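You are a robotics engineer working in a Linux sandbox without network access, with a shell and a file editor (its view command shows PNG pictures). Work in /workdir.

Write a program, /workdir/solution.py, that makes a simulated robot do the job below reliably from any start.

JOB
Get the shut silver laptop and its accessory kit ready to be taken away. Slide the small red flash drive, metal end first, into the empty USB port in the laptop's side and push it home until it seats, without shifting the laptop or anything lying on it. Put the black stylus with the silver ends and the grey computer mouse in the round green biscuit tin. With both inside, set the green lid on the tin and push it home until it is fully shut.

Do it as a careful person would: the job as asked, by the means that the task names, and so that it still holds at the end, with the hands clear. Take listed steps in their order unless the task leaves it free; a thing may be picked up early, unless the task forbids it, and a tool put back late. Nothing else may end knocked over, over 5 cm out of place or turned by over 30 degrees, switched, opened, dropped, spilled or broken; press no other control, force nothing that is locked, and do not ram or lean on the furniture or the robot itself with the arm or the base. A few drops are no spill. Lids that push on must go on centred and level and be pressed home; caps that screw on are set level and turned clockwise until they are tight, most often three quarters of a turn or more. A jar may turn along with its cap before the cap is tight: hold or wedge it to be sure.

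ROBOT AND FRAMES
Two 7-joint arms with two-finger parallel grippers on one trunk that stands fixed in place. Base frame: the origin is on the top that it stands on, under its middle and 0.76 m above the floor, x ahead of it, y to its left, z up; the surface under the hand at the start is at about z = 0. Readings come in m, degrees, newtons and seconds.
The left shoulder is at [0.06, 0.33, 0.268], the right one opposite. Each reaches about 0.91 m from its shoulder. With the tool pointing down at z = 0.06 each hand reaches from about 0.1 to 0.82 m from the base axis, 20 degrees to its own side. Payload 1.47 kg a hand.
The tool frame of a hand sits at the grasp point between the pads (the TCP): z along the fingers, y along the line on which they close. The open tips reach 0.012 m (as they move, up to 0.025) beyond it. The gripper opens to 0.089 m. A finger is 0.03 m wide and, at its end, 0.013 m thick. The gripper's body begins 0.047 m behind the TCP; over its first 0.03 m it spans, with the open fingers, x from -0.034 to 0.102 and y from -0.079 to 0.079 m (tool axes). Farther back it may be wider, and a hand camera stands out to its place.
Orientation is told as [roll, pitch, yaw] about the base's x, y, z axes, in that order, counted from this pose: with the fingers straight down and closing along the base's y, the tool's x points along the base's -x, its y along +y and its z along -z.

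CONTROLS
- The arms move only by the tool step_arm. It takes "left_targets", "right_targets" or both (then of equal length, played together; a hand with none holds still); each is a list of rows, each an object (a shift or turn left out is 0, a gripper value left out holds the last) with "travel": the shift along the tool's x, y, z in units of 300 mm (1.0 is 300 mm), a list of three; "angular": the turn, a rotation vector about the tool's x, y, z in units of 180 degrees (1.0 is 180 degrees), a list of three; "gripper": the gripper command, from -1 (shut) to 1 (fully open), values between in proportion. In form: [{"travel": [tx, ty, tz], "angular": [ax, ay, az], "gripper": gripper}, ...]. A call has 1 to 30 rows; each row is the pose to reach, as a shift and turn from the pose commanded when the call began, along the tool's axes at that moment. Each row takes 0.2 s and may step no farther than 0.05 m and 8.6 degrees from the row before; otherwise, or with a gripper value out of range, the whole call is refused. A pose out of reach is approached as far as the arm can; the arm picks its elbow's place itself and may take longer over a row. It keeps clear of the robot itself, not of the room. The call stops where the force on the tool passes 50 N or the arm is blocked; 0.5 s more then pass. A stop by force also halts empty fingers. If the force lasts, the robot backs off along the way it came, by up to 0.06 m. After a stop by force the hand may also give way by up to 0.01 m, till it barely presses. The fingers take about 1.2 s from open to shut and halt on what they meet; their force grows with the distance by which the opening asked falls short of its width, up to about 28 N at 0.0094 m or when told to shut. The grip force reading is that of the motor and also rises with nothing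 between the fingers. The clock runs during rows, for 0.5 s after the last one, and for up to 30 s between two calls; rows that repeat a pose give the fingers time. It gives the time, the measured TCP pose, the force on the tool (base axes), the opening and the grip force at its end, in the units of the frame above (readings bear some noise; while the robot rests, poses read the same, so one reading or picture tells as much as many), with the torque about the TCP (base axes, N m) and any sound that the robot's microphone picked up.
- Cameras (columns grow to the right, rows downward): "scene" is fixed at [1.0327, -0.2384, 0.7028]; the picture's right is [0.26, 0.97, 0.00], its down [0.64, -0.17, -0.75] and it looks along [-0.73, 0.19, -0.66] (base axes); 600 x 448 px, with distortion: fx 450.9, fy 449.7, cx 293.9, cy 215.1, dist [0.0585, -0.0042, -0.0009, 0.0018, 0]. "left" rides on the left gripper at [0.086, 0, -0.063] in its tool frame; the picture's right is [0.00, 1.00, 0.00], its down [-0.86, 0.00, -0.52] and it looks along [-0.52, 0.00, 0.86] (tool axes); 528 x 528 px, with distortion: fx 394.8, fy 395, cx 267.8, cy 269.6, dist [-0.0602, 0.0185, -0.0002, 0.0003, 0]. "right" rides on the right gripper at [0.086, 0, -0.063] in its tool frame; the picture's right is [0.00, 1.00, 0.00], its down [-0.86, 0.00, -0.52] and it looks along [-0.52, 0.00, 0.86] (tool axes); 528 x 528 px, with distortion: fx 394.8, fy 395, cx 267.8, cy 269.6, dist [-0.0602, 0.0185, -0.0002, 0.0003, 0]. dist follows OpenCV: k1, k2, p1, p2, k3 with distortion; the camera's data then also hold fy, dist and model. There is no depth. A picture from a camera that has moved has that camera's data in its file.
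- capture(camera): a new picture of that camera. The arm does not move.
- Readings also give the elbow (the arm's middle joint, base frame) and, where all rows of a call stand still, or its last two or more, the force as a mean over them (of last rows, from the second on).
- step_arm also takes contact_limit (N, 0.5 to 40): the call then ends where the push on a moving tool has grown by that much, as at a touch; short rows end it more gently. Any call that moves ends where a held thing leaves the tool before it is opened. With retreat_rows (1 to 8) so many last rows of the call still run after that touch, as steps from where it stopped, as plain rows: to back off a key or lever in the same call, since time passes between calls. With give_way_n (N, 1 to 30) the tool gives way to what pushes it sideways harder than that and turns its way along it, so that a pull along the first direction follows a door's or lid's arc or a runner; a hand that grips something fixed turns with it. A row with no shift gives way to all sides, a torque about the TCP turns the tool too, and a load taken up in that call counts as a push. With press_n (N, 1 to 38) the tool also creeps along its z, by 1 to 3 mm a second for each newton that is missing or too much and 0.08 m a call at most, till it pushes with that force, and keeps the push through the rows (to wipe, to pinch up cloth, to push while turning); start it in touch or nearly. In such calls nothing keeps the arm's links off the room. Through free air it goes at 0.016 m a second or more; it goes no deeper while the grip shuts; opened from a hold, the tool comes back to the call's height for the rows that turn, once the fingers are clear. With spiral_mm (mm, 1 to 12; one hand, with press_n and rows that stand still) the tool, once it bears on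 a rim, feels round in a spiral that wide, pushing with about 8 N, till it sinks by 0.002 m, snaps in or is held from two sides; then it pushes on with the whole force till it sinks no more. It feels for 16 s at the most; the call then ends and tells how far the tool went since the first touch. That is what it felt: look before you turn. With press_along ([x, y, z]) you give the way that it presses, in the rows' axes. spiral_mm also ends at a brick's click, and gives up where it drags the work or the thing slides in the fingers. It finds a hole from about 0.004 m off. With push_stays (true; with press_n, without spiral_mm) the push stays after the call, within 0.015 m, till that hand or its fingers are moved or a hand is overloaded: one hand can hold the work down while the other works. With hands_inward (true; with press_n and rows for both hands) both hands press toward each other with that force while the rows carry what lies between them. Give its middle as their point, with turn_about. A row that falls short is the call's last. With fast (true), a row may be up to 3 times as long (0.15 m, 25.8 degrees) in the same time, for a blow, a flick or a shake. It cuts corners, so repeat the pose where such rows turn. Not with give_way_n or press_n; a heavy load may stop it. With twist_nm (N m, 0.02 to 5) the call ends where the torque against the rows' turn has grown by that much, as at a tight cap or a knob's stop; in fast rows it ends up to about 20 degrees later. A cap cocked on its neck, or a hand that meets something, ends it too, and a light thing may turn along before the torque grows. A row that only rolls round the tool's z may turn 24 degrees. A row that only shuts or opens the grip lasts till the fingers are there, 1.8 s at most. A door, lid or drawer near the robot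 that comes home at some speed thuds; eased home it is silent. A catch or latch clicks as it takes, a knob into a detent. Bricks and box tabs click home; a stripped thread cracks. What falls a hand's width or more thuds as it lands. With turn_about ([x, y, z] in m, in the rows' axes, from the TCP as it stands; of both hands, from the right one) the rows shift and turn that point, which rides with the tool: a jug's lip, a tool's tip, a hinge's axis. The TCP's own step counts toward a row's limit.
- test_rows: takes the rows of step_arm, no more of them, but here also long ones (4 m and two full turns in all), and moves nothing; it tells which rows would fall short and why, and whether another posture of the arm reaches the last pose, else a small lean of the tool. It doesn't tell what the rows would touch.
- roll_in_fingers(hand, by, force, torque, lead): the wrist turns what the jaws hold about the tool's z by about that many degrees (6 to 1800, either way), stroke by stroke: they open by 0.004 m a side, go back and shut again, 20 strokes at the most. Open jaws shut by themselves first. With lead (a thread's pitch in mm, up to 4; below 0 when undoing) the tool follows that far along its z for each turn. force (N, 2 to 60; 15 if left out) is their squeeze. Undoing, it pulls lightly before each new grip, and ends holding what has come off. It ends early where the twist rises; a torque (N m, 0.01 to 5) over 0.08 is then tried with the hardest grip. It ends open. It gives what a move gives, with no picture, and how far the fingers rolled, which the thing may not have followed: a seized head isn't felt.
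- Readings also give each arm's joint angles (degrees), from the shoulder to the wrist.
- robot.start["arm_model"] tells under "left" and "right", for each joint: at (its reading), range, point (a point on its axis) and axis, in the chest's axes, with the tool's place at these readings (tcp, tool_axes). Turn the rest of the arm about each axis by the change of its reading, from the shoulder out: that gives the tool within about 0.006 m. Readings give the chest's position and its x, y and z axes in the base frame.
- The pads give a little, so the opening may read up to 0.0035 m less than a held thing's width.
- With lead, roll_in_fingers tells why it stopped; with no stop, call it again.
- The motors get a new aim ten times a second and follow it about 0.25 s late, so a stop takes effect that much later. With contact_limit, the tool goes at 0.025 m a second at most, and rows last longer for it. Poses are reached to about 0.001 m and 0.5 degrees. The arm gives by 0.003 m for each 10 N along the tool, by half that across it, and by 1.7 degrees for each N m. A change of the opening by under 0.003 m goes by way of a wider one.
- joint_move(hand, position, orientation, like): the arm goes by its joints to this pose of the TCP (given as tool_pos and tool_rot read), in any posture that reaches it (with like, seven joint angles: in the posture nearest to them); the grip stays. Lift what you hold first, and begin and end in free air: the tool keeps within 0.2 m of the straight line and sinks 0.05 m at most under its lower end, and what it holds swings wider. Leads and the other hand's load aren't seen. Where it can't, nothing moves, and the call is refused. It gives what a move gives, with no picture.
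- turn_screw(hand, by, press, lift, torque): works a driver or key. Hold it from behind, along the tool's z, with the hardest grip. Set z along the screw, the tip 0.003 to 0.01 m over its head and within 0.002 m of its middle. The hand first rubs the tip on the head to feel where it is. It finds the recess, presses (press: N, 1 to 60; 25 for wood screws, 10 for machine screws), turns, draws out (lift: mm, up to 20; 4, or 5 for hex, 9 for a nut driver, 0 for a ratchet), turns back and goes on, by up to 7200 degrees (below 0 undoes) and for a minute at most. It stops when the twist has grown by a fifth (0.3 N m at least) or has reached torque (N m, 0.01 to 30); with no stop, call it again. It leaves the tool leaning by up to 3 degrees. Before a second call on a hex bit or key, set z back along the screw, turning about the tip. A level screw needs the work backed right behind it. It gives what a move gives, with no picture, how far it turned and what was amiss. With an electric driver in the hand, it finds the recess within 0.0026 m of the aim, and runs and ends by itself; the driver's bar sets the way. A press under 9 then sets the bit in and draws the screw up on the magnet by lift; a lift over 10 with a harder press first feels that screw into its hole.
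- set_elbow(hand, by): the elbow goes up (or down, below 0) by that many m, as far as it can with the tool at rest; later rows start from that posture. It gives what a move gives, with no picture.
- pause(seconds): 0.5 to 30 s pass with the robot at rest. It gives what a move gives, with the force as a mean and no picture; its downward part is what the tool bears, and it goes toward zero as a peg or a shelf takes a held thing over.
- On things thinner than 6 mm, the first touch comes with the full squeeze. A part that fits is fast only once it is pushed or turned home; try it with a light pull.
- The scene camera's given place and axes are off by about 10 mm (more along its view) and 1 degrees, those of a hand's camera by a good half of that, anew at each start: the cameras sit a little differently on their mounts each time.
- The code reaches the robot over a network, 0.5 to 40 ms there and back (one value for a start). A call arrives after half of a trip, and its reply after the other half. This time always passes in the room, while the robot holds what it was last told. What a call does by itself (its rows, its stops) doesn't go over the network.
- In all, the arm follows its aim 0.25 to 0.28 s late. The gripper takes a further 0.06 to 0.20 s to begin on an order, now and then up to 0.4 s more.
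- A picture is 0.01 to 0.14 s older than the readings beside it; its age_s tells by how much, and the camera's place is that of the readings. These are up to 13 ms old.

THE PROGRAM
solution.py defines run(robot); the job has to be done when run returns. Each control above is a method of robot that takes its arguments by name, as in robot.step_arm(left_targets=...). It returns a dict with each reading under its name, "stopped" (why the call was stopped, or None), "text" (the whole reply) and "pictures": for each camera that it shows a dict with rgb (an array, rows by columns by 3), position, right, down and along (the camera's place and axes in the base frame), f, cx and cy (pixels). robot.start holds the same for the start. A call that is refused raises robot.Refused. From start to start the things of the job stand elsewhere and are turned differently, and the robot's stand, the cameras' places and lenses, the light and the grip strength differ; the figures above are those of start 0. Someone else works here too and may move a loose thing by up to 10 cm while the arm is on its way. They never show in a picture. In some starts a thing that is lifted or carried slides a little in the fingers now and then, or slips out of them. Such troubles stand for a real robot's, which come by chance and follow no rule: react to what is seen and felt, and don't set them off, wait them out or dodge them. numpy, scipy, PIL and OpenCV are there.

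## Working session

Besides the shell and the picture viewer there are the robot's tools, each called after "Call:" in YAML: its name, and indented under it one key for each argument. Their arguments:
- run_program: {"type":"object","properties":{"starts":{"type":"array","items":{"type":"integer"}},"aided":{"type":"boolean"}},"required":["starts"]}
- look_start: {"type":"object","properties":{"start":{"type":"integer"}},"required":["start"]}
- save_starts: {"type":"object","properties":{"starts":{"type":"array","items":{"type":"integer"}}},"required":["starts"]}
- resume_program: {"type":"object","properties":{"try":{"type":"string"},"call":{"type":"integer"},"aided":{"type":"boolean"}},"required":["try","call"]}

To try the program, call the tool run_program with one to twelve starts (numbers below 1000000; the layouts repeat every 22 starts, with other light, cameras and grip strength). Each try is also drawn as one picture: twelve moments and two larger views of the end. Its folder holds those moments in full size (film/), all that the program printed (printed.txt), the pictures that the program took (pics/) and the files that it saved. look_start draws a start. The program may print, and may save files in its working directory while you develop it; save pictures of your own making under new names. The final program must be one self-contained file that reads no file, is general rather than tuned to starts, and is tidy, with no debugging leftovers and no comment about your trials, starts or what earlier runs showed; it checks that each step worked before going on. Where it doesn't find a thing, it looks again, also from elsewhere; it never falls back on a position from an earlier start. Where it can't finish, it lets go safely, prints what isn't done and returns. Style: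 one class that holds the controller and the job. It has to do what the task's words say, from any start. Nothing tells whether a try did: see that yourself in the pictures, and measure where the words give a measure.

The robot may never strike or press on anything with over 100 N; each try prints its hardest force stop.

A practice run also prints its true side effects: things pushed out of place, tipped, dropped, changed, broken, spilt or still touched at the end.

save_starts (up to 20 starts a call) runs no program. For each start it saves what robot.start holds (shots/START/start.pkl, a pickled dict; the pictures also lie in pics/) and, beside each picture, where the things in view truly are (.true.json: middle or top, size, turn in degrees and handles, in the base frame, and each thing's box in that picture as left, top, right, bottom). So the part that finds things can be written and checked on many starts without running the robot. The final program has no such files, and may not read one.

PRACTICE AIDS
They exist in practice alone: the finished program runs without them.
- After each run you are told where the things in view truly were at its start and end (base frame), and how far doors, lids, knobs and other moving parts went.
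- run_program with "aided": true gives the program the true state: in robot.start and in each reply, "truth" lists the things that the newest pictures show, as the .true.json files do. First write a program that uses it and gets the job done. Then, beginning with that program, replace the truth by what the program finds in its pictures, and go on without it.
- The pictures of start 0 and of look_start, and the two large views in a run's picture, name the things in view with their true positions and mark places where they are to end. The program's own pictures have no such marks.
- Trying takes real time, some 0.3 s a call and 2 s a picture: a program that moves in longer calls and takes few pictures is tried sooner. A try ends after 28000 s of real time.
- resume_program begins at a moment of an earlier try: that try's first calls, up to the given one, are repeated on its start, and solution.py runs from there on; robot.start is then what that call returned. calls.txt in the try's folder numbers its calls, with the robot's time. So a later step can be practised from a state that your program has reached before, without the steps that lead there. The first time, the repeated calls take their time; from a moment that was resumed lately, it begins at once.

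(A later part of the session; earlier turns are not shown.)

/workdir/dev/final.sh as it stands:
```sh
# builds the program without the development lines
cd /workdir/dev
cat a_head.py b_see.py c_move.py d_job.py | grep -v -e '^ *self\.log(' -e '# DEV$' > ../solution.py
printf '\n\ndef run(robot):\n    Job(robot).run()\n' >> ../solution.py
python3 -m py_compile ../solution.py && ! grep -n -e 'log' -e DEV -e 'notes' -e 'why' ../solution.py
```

Call:
run_program:
  starts: [1156,1157,1158,1159,1160,1161]

```text
start 1156: the program ran to its end; ended at 380 s after 245 calls; force stops 0; side effects: none; picture: runs/059_start1156/film.png
truly, at the start (base frame, m): stylus middle [0.319, -0.363, 0.005], turned -86.0 degrees; tin top [0.209, -0.152, 0.004], turned -172.0 degrees; computer mouse middle [0.106, -0.518, 0.019], turned -165.0 degrees; biscuit tin middle [0.209, -0.152, 0.043], turned -172.0 degrees; kitchen scale tare button middle [0.503, -0.065, 0.06], slid to -0.0 (shut 0.0, open 0.002); mug middle [0.48, -0.61, 0.053], turned 115.0 degrees; kitchen scale middle [0.589, -0.01, 0.053], turned -90.0 degrees; memory card middle [0.342, -0.515, 0.001], turned -20.0 degrees; notebook middle [0.59, -0.01, 0.037], turned 0.0 degrees; stylus middle [0.262, -0.61, 0.005], turned -82.0 degrees; laptop lid middle [0.548, -0.05, 0.014], turned to -0.0 degrees (shut 0.0, open 105.0); notebook middle [0.59, -0.01, 0.025], turned 0.0 degrees; laptop middle [0.55, -0.05, 0.007], turned -85.0 degrees; coaster middle [0.487, -0.626, 0.003], turned -90.0 degrees; stylus stand middle [0.575, -0.51, 0.025], turned -90.0 degrees; pencil middle [0.669, -0.544, 0.089], turned -9.0 degrees
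truly, at the end (base frame, m): biscuit tin middle [0.21, -0.15, 0.043], turned -172.0 degrees; memory card middle [0.625, -0.202, 0.009], turned 5.0 degrees; flash drive middle [0.653, -0.218, 0.009], turned 5.0 degrees; kitchen scale tare button middle [0.503, -0.065, 0.06], slid to -0.0 (shut 0.0, open 0.002); kitchen scale middle [0.589, -0.01, 0.053], turned -90.0 degrees; laptop lid middle [0.548, -0.05, 0.014], turned to -0.0 degrees (shut 0.0, open 105.0); notebook middle [0.59, -0.01, 0.037], turned 0.0 degrees; laptop middle [0.55, -0.05, 0.007], turned -85.0 degrees; notebook middle [0.59, -0.01, 0.025], turned 0.0 degrees; glasses case middle [0.28, 0.85, 0.02], turned -80.0 degrees; stylus stand middle [0.575, -0.51, 0.025], turned -90.0 degrees
truly, parts that move: kitchen scale tare button slides from 0 (shut) to 2 (open) mm: -0 at the start, -0 to -0 on the way, -0 at the end; laptop lid turns from 0 (shut) to 105 (open) degrees: -0 at the start, -0 to -0 on the way, -0 at the end
The drive is plugged in, and the tin is shut with the stylus and the mouse inside.

start 1157: the program ran to its end; ended at 342 s after 221 calls; force stops 0; side effects: none; picture: runs/059_start1157/film.png
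truly, at the start (base frame, m): stylus middle [0.169, 0.017, 0.005], turned -150.0 degrees; computer mouse middle [0.151, -0.206, 0.019], turned 121.0 degrees; biscuit tin middle [0.307, 0.209, 0.043], turned -178.0 degrees; kitchen scale tare button middle [0.503, 0.335, 0.06], slid to -0.0 (shut 0.0, open 0.002); kitchen scale middle [0.589, 0.39, 0.053], turned -90.0 degrees; flash drive middle [0.486, 0.08, 0.004], turned -90.0 degrees; notebook middle [0.59, 0.39, 0.037], turned 0.0 degrees; laptop lid middle [0.548, 0.35, 0.014], turned to -0.0 degrees (shut 0.0, open 105.0); notebook middle [0.59, 0.39, 0.025], turned 0.0 degrees; pencil middle [0.669, -0.144, 0.089], turned -9.0 degrees; lid middle [0.28, 0.51, 0.017], turned -90.0 degrees; laptop middle [0.55, 0.35, 0.007], turned -85.0 degrees; stylus stand middle [0.575, -0.11, 0.025], turned -90.0 degrees; mug middle [0.48, -0.21, 0.053], turned 115.0 degrees; memory card middle [0.342, -0.115, 0.001], turned -20.0 degrees; marker pen middle [0.697, -0.133, 0.072], turned 37.0 degrees
truly, at the end (base frame, m): biscuit tin middle [0.308, 0.209, 0.043], turned -178.0 degrees; memory card middle [0.625, 0.198, 0.009], turned 5.0 degrees; flash drive middle [0.654, 0.182, 0.009], turned 5.0 degrees; kitchen scale tare button middle [0.503, 0.335, 0.06], slid to -0.0 (shut 0.0, open 0.002); kitchen scale middle [0.589, 0.39, 0.053], turned -90.0 degrees; notebook middle [0.59, 0.39, 0.037], turned 0.0 degrees; laptop lid middle [0.548, 0.35, 0.014], turned to -0.0 degrees (shut 0.0, open 105.0); laptop middle [0.55, 0.35, 0.007], turned -85.0 degrees; notebook middle [0.59, 0.39, 0.025], turned 0.0 degrees; lid middle [0.308, 0.209, 0.088], turned -90.0 degrees; pencil middle [0.669, -0.144, 0.089],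 turned -9.0 degrees; pen middle [0.719, -0.128, 0.075], turned -132.0 degrees; marker pen middle [0.697, -0.133, 0.072], turned 37.0 degrees; stylus stand middle [0.575, -0.11, 0.025], turned -90.0 degrees; pencil middle [0.732, -0.155, 0.089], turned 170.0 degrees; pen middle [0.683, -0.172, 0.075], turned 49.0 degrees
truly, parts that move: kitchen scale tare button slides from 0 (shut) to 2 (open) mm: -0 at the start, -0 to -0 on the way, -0 at the end; laptop lid turns from 0 (shut) to 105 (open) degrees: -0 at the start, -0 to -0 on the way, -0 at the end; kitchen timer dial turns from 0 (shut) to 355 (open) degrees: 0 at the start, 0 to 0 on the way, 0 at the end
The drive is plugged in, and the tin is shut with the stylus and the mouse inside.

start 1158: the program ran to its end; ended at 301 s after 180 calls; force stops 0; side effects: none; picture: runs/059_start1158/film.png
truly, at the start (base frame, m): stylus middle [0.38, -0.257, 0.005], turned 83.0 degrees; tin top [0.23, -0.03, 0.004], turned -82.0 degrees; computer mouse middle [0.142, -0.203, 0.019], turned 71.0 degrees; biscuit tin middle [0.23, -0.03, 0.043], turned -82.0 degrees; mug middle [0.48, -0.31, 0.053], turned 115.0 degrees; memory card middle [0.342, -0.215, 0.001], turned -20.0 degrees; stylus stand middle [0.575, -0.21, 0.025], turned -90.0 degrees; pencil middle [0.669, -0.244, 0.089], turned -9.0 degrees; coaster middle [0.487, -0.326, 0.003], turned -90.0 degrees; flash drive middle [0.486, -0.02, 0.004], turned -90.0 degrees; kitchen scale tare button middle [0.503, 0.235, 0.06], slid to -0.0 (shut 0.0, open 0.002); pen middle [0.683, -0.272, 0.075], turned 49.0 degrees; stylus middle [0.262, -0.31, 0.005], turned -82.0 degrees; marker pen middle [0.697, -0.233, 0.072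], turned 37.0 degrees; pen middle [0.719, -0.228, 0.075], turned -132.0 degrees; pen middle [0.709, -0.276, 0.075], turned 111.0 degrees
truly, at the end (base frame, m): biscuit tin middle [0.231, -0.031, 0.043], turned -82.0 degrees; memory card middle [0.625, 0.098, 0.009], turned 5.0 degrees; flash drive middle [0.654, 0.082, 0.009], turned 5.0 degrees; kitchen scale tare button middle [0.503, 0.235, 0.06], slid to -0.0 (shut 0.0, open 0.002); kitchen scale middle [0.589, 0.29, 0.053], turned -90.0 degrees; notebook middle [0.59, 0.29, 0.037], turned 0.0 degrees; laptop lid middle [0.548, 0.25, 0.014], turned to -0.0 degrees (shut 0.0, open 105.0); laptop middle [0.55, 0.25, 0.007], turned -85.0 degrees; notebook middle [0.59, 0.29, 0.025], turned 0.0 degrees; pencil middle [0.669, -0.244, 0.089], turned -9.0 degrees; pen middle [0.719, -0.228, 0.075], turned -132.0 degrees; marker pen middle [0.697, -0.233, 0.072], turned 37.0 degrees; stylus stand middle [0.575, -0.21, 0.025], turned -90.0 degrees; pencil middle [0.732, -0.255, 0.089], turned 170.0 degrees; pen pot middle [0.7, -0.25, 0.049], turned -70.0 degrees
truly, parts that move: kitchen scale tare button slides from 0 (shut) to 2 (open) mm: -0 at the start, -0 to -0 on the way, -0 at the end; kitchen timer dial turns from 0 (shut) to 355 (open) degrees: 0 at the start, 0 to 0 on the way, 0 at the end; laptop lid turns from 0 (shut) to 105 (open) degrees: -0 at the start, -0 to -0 on the way, -0 at the end
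The drive is plugged in, and the tin is shut with the stylus and the mouse inside.

start 1159: the program ran to its end; ended at 318 s after 194 calls; force stops 0; side effects: none; picture: runs/059_start1159/film.png
truly, at the start (base frame, m): stylus middle [0.225, -0.29, 0.005], turned 105.0 degrees; computer mouse middle [0.07, -0.166, 0.019], turned -7.0 degrees; biscuit tin middle [0.194, 0.046, 0.043], turned 0.0 degrees; kitchen scale tare button middle [0.453, 0.085, 0.06], slid to -0.0 (shut 0.0, open 0.002); flash drive middle [0.436, -0.17, 0.004], turned -90.0 degrees; kitchen scale middle [0.539, 0.14, 0.053], turned -90.0 degrees; pencil middle [0.619, -0.394, 0.089], turned -9.0 degrees; stylus stand middle [0.525, -0.36, 0.025], turned -90.0 degrees; notebook middle [0.54, 0.14, 0.037], turned 0.0 degrees; laptop lid middle [0.498, 0.1, 0.014], turned to -0.0 degrees (shut 0.0, open 105.0); notebook middle [0.54, 0.14, 0.025], turned 0.0 degrees; memory card middle [0.292, -0.365, 0.001], turned -20.0 degrees; laptop middle [0.5, 0.1, 0.007], turned -85.0 degrees; mug middle [0.43, -0.46, 0.053], turned 115.0 degrees; marker pen middle [0.647, -0.383, 0.072], turned 37.0 degrees; memory card middle [0.575, -0.052, 0.009], turned 5.0 degrees
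truly, at the end (base frame, m): biscuit tin middle [0.194, 0.046, 0.043], turned 0.0 degrees; memory card middle [0.575, -0.052, 0.009], turned 5.0 degrees; flash drive middle [0.603, -0.068, 0.009], turned 5.0 degrees; kitchen scale tare button middle [0.453, 0.085, 0.06], slid to -0.0 (shut 0.0, open 0.002); folded glasses middle [0.178, 0.82, 0.021], turned -86.0 degrees; kitchen scale middle [0.539, 0.14, 0.053], turned -90.0 degrees; laptop lid middle [0.498, 0.1, 0.014], turned to -0.0 degrees (shut 0.0, open 105.0); notebook middle [0.54, 0.14, 0.037], turned 0.0 degrees; laptop middle [0.5, 0.1, 0.007], turned -85.0 degrees; power bank middle [0.265, 0.72, 0.012], turned -90.0 degrees; notebook middle [0.54, 0.14, 0.025], turned 0.0 degrees; pencil middle [0.619, -0.394, 0.089], turned -9.0 degrees; pen middle [0.669, -0.378, 0.075], turned -132.0 degrees; marker pen middle [0.647, -0.383, 0.072], turned 37.0 degrees; stylus stand middle [0.525, -0.36, 0.025], turned -90.0 degrees; glasses case middle [0.23, 1.0, 0.02], turned -80.0 degrees
truly, parts that move: kitchen scale tare button slides from 0 (shut) to 2 (open) mm: -0 at the start, -0 to -0 on the way, -0 at the end; laptop lid turns from 0 (shut) to 105 (open) degrees: -0 at the start, -0 to -0 on the way, -0 at the end; kitchen timer dial turns from 0 (shut) to 355 (open) degrees: 0 at the start, 0 to 0 on the way, 0 at the end
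The drive is plugged in, and the tin is shut with the stylus and the mouse inside.

start 1160: the program ran to its end; ended at 390 s after 246 calls; force stops 0; side effects: none; picture: runs/059_start1160/film.png
truly, at the start (base frame, m): stylus middle [0.205, -0.243, 0.005], turned -177.0 degrees; tin top [0.253, 0.037, 0.004], turned -31.0 degrees; computer mouse middle [0.299, -0.156, 0.019], turned 105.0 degrees; biscuit tin middle [0.253, 0.037, 0.043], turned -31.0 degrees; kitchen scale tare button middle [0.503, 0.135, 0.06], slid to -0.0 (shut 0.0, open 0.002); kitchen scale middle [0.589, 0.19, 0.053], turned -90.0 degrees; laptop lid middle [0.548, 0.15, 0.014], turned to -0.0 degrees (shut 0.0, open 105.0); memory card middle [0.342, -0.315, 0.001], turned -20.0 degrees; mug middle [0.48, -0.41, 0.053], turned 115.0 degrees; notebook middle [0.59, 0.19, 0.037], turned 0.0 degrees; laptop middle [0.55, 0.15, 0.007], turned -85.0 degrees; lid middle [0.28, 0.31, 0.017], turned -90.0 degrees; flash drive middle [0.486, -0.12, 0.004], turned -90.0 degrees; notebook middle [0.59, 0.19, 0.025], turned 0.0 degrees; stylus stand middle [0.575, -0.31, 0.025], turned -90.0 degrees; pencil middle [0.669, -0.344, 0.089], turned -9.0 degrees
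truly, at the end (base frame, m): biscuit tin middle [0.255, 0.036, 0.043], turned -31.0 degrees; memory card middle [0.625, -0.002, 0.009], turned 5.0 degrees; flash drive middle [0.654, -0.018, 0.009], turned 5.0 degrees; kitchen scale tare button middle [0.503, 0.135, 0.06], slid to -0.0 (shut 0.0, open 0.002); kitchen scale middle [0.589, 0.19, 0.053], turned -90.0 degrees; laptop lid middle [0.548, 0.15, 0.014], turned to -0.0 degrees (shut 0.0, open 105.0); notebook middle [0.59, 0.19, 0.037], turned 0.0 degrees; laptop middle [0.55, 0.15, 0.007], turned -85.0 degrees; notebook middle [0.59, 0.19, 0.025], turned 0.0 degrees; pencil middle [0.669, -0.344, 0.089], turned -9.0 degrees; power bank middle [0.315, 0.77, 0.012], turned -90.0 degrees; stylus stand middle [0.575, -0.31, 0.025], turned -90.0 degrees; pen pot middle [0.7, -0.35, 0.049], turned -70.0 degrees; lid middle [0.255, 0.036, 0.087], turned -90.0 degrees; charging cord middle [0.373, 0.634, 0.002]
truly, parts that move: kitchen scale tare button slides from 0 (shut) to 2 (open) mm: -0 at the start, -0 to -0 on the way, -0 at the end; laptop lid turns from 0 (shut) to 105 (open) degrees: -0 at the start, -0 to -0 on the way, -0 at the end; kitchen timer dial turns from 0 (shut) to 355 (open) degrees: 0 at the start, 0 to 0 on the way, 0 at the end
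The drive is plugged in, and the tin is shut with the stylus and the mouse inside.

start 1161: the program ran to its end; ended at 401 s after 253 calls; force stops 0; side effects: none; picture: runs/059_start1161/film.png
truly, at the start (base frame, m): stylus middle [0.507, -0.067, 0.005], turned 43.0 degrees; tin top [0.173, 0.007, 0.004], turned 99.0 degrees; computer mouse middle [0.058, -0.186, 0.019], turned -30.0 degrees; biscuit tin middle [0.173, 0.007, 0.043], turned 99.0 degrees; kitchen scale tare button middle [0.453, 0.285, 0.06], slid to -0.0 (shut 0.0, open 0.002); kitchen scale middle [0.539, 0.34, 0.053], turned -90.0 degrees; laptop lid middle [0.498, 0.3, 0.014], turned to -0.0 degrees (shut 0.0, open 105.0); notebook middle [0.54, 0.34, 0.037], turned 0.0 degrees; laptop middle [0.5, 0.3, 0.007], turned -85.0 degrees; notebook middle [0.54, 0.34, 0.025], turned 0.0 degrees; memory card middle [0.575, 0.148, 0.009], turned 5.0 degrees; flash drive middle [0.436, 0.03, 0.004], turned -90.0 degrees; mug middle [0.43, -0.26, 0.053], turned 115.0 degrees; pencil middle [0.619, -0.194, 0.089], turned -9.0 degrees; memory card middle [0.292, -0.165, 0.001], turned -20.0 degrees; stylus stand middle [0.525, -0.16, 0.025], turned -90.0 degrees
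truly, at the end (base frame, m): biscuit tin middle [0.174, 0.006, 0.043], turned 99.0 degrees; memory card middle [0.575, 0.148, 0.009], turned 5.0 degrees; flash drive middle [0.604, 0.132, 0.009], turned 5.0 degrees; kitchen scale tare button middle [0.453, 0.285, 0.06], slid to -0.0 (shut 0.0, open 0.002); kitchen scale middle [0.539, 0.34, 0.053], turned -90.0 degrees; notebook middle [0.54, 0.34, 0.037], turned 0.0 degrees; laptop lid middle [0.498, 0.3, 0.014], turned to -0.0 degrees (shut 0.0, open 105.0); laptop middle [0.5, 0.3, 0.007], turned -85.0 degrees; notebook middle [0.54, 0.34, 0.025], turned 0.0 degrees; pencil middle [0.619, -0.194, 0.089], turned -9.0 degrees; pen middle [0.669, -0.178, 0.075], turned -132.0 degrees; marker pen middle [0.647, -0.183, 0.072], turned 37.0 degrees; stylus stand middle [0.525, -0.16, 0.025], turned -90.0 degrees; pencil middle [0.682, -0.205, 0.089], turned 170.0 degrees; pen middle [0.633, -0.222, 0.075], turned 49.0 degrees; pen pot middle [0.65, -0.199, 0.049], turned -70.0 degrees
truly, parts that move: kitchen scale tare button slides from 0 (shut) to 2 (open) mm: -0 at the start, -0 to -0 on the way, -0 at the end; laptop lid turns from 0 (shut) to 105 (open) degrees: -0 at the start, -0 to -0 on the way, -0 at the end; kitchen timer dial turns from 0 (shut) to 355 (open) degrees: 0 at the start, 0 to 0 on the way, 0 at the end
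The drive is plugged in, and the tin is shut with the stylus and the mouse inside.
```

```bash
cd /workdir && for d in runs/059_*; do echo $d; grep -h -e "at port" -e "line up" -e depth -e "set down" -e "carry back" -e TROUBLE -e "sank" $d/log.txt | cut -c1-170 | head -12; done
```

```text
runs/059_start1156
[115] at port: slide -1.497853388626436 -2.87714643637357 aside 0.6826113687637131 [-0.0007  0.0003  0.0012  0.086   0.      0.1   ]
[115] set down drive True 0.0148
[148] at port: slide 0.49127824068480924 -0.3625474810152202 aside 0.7492210594103004 [-0.0002  0.      0.0008 -0.114  -0.5     0.    ]
[149]  line up [-0.4331 -0.2927 -1.1   ] True
[150]  line up [0.3669 0.7073 0.9   ] True
[151]  line up [-0.6331 -1.0927 -0.8   ] True
[151]  line up [-0.1331  0.2073  0.1   ] True
[156]  pressed [ 0.6548 -0.2386  0.0321 94.3     1.      0.2   ] snap  it sank and bears again, or is held from two side [[0.76, -4.6, 0.21], [-0.0022, 0.0119, -0.0009]]
[156] depth 0.011206688764020737 [ 0.6516 -0.2047 95.014 ]
[250] set down mouse False 0.0001
runs/059_start1157
[122] at port: slide -0.7457382698240649 -1.178006950253772 aside 0.5362483382953906 [ 0.0004 -0.0006 -0.0007  0.0838 -0.1    -0.1   ]
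[122] set down drive True 0.0152
[155] at port: slide 0.0844898947718393 0.002854476043287306 aside 0.5268651005058298 [ 0.      0.0011  0.      0.0838  0.     -0.3   ]
[156]  line up [-0.4481 -0.8398  0.1   ] True
[161]  pressed [ 0.6551  0.1614  0.0311 94.7     0.      0.7   ] snap it sank and bears again, or is held from two sides [[1.53, -4.49, 0.05], [-0.0006, 0.012, -0.0012]]
[161] depth 0.010918161591699161 [ 0.6517  0.1953 95.0162]
runs/059_start1158
[120] at port: slide -2.424551449282346 0.3897409734459293 aside 0.7020589241407653 [ 0.0003 -0.      0.002   0.1635 -0.      0.1   ]
[122]  line up [ 1.306  -0.2615  0.3   ] True
[122]  line up [ 0.106  -0.0615  0.8   ] True
[123]  line up [ 0.006  -0.4615 -1.1   ] True
[124]  line up [-0.194   0.1385  0.4   ] True
[131]  pressed [ 0.6548  0.0624  0.0317 94.6     0.5     0.8   ] snap it sank and bears again, or is held from two sides [[1.43, -5.34, 0.43], [-0.0012, 0.0118, -0.0017]]
[131] depth 0.012798987305971073 [ 0.6523  0.0955 95.0365]
runs/059_start1159
[132] at port: slide -0.7277310684427175 0.691950340771546 aside 0.610376435060102 [ 0.0003  0.0006 -0.0004  0.0776  0.5    -0.3   ]
[133]  line up [ 0.0286  0.1241 -0.3   ] True
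[138]  pressed [ 0.6041 -0.0878  0.0315 94.2     0.6     1.1   ] snap  it sank and bears again, or is held from two side [[1.07, -4.91, 0.42], [-0.0018, 0.012, 0.0007]]
[138] depth 0.010428807444433242 None
runs/059_start1160
[133] at port: slide -0.5078733334463896 -0.46145464341302234 aside -0.6473869131982529 [-0.001   0.0012  0.     -0.0239  0.2    -0.1   ]
[135]  line up [-0.1493 -0.5911  0.    ] True
[138]  pressed [ 0.6553 -0.0378  0.0311 94.9     0.5     0.    ] snap  it sank and bears again, or is held from two side [[0.35, -2.75, 0.39], [0.0004, 0.0011, 0.0003]]
[138] depth 0.010597872240045093 [ 0.6522 -0.0034 95.0239]
runs/059_start1161
[122] at port: slide -0.9369081367575338 -0.28809181424246844 aside -0.2615766514471258 [-0.0004  0.0013  0.0008  0.0844 -0.     -0.1   ]
[124]  line up [ 1.083  -0.0626 -1.3   ] True
[125]  line up [-0.217  -0.0626 -0.4   ] True
[129]  pressed [ 0.605   0.1133  0.031  94.9     0.5     0.4   ] snap it sank and bears again, or is held from two sides [[1.09, -4.32, 0.36], [0.0, 0.0121, -0.0008]]
[129] depth 0.012014715283679027 [ 0.6027  0.1457 95.0156]
[268] set down lid False 0.0004
```

```bash
cd /workdir && sh dev/final.sh >/dev/null; diff solution.py dev/final_056.py; grep -n -e 'self\.log' -e 'open(' -e 'truth' -e DEV solution.py; awk 'length>120' solution.py | wc -l; cp solution.py dev/final_060.py
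```

```text
603,609d602
<     def line_up(self, hand, pose, way):
<         """Goes gently to a pose, and again while the hand ends off the line that runs through it along a way."""
<         for _ in range(5):
<             free = self.move(hand, pose, 0.003, contact_limit=3.0)
<             if not free or np.linalg.norm(np.cross((self.pose(hand) - pose)[:3], way)) < 0.0008:
<                 return
< 
883c876
<         self.line_up(hand, before(0.0025, np.nan_to_num(aside)), inward)
---
>         self.move(hand, before(0.0025, np.nan_to_num(aside)), 0.003, contact_limit=3.0)
0
```

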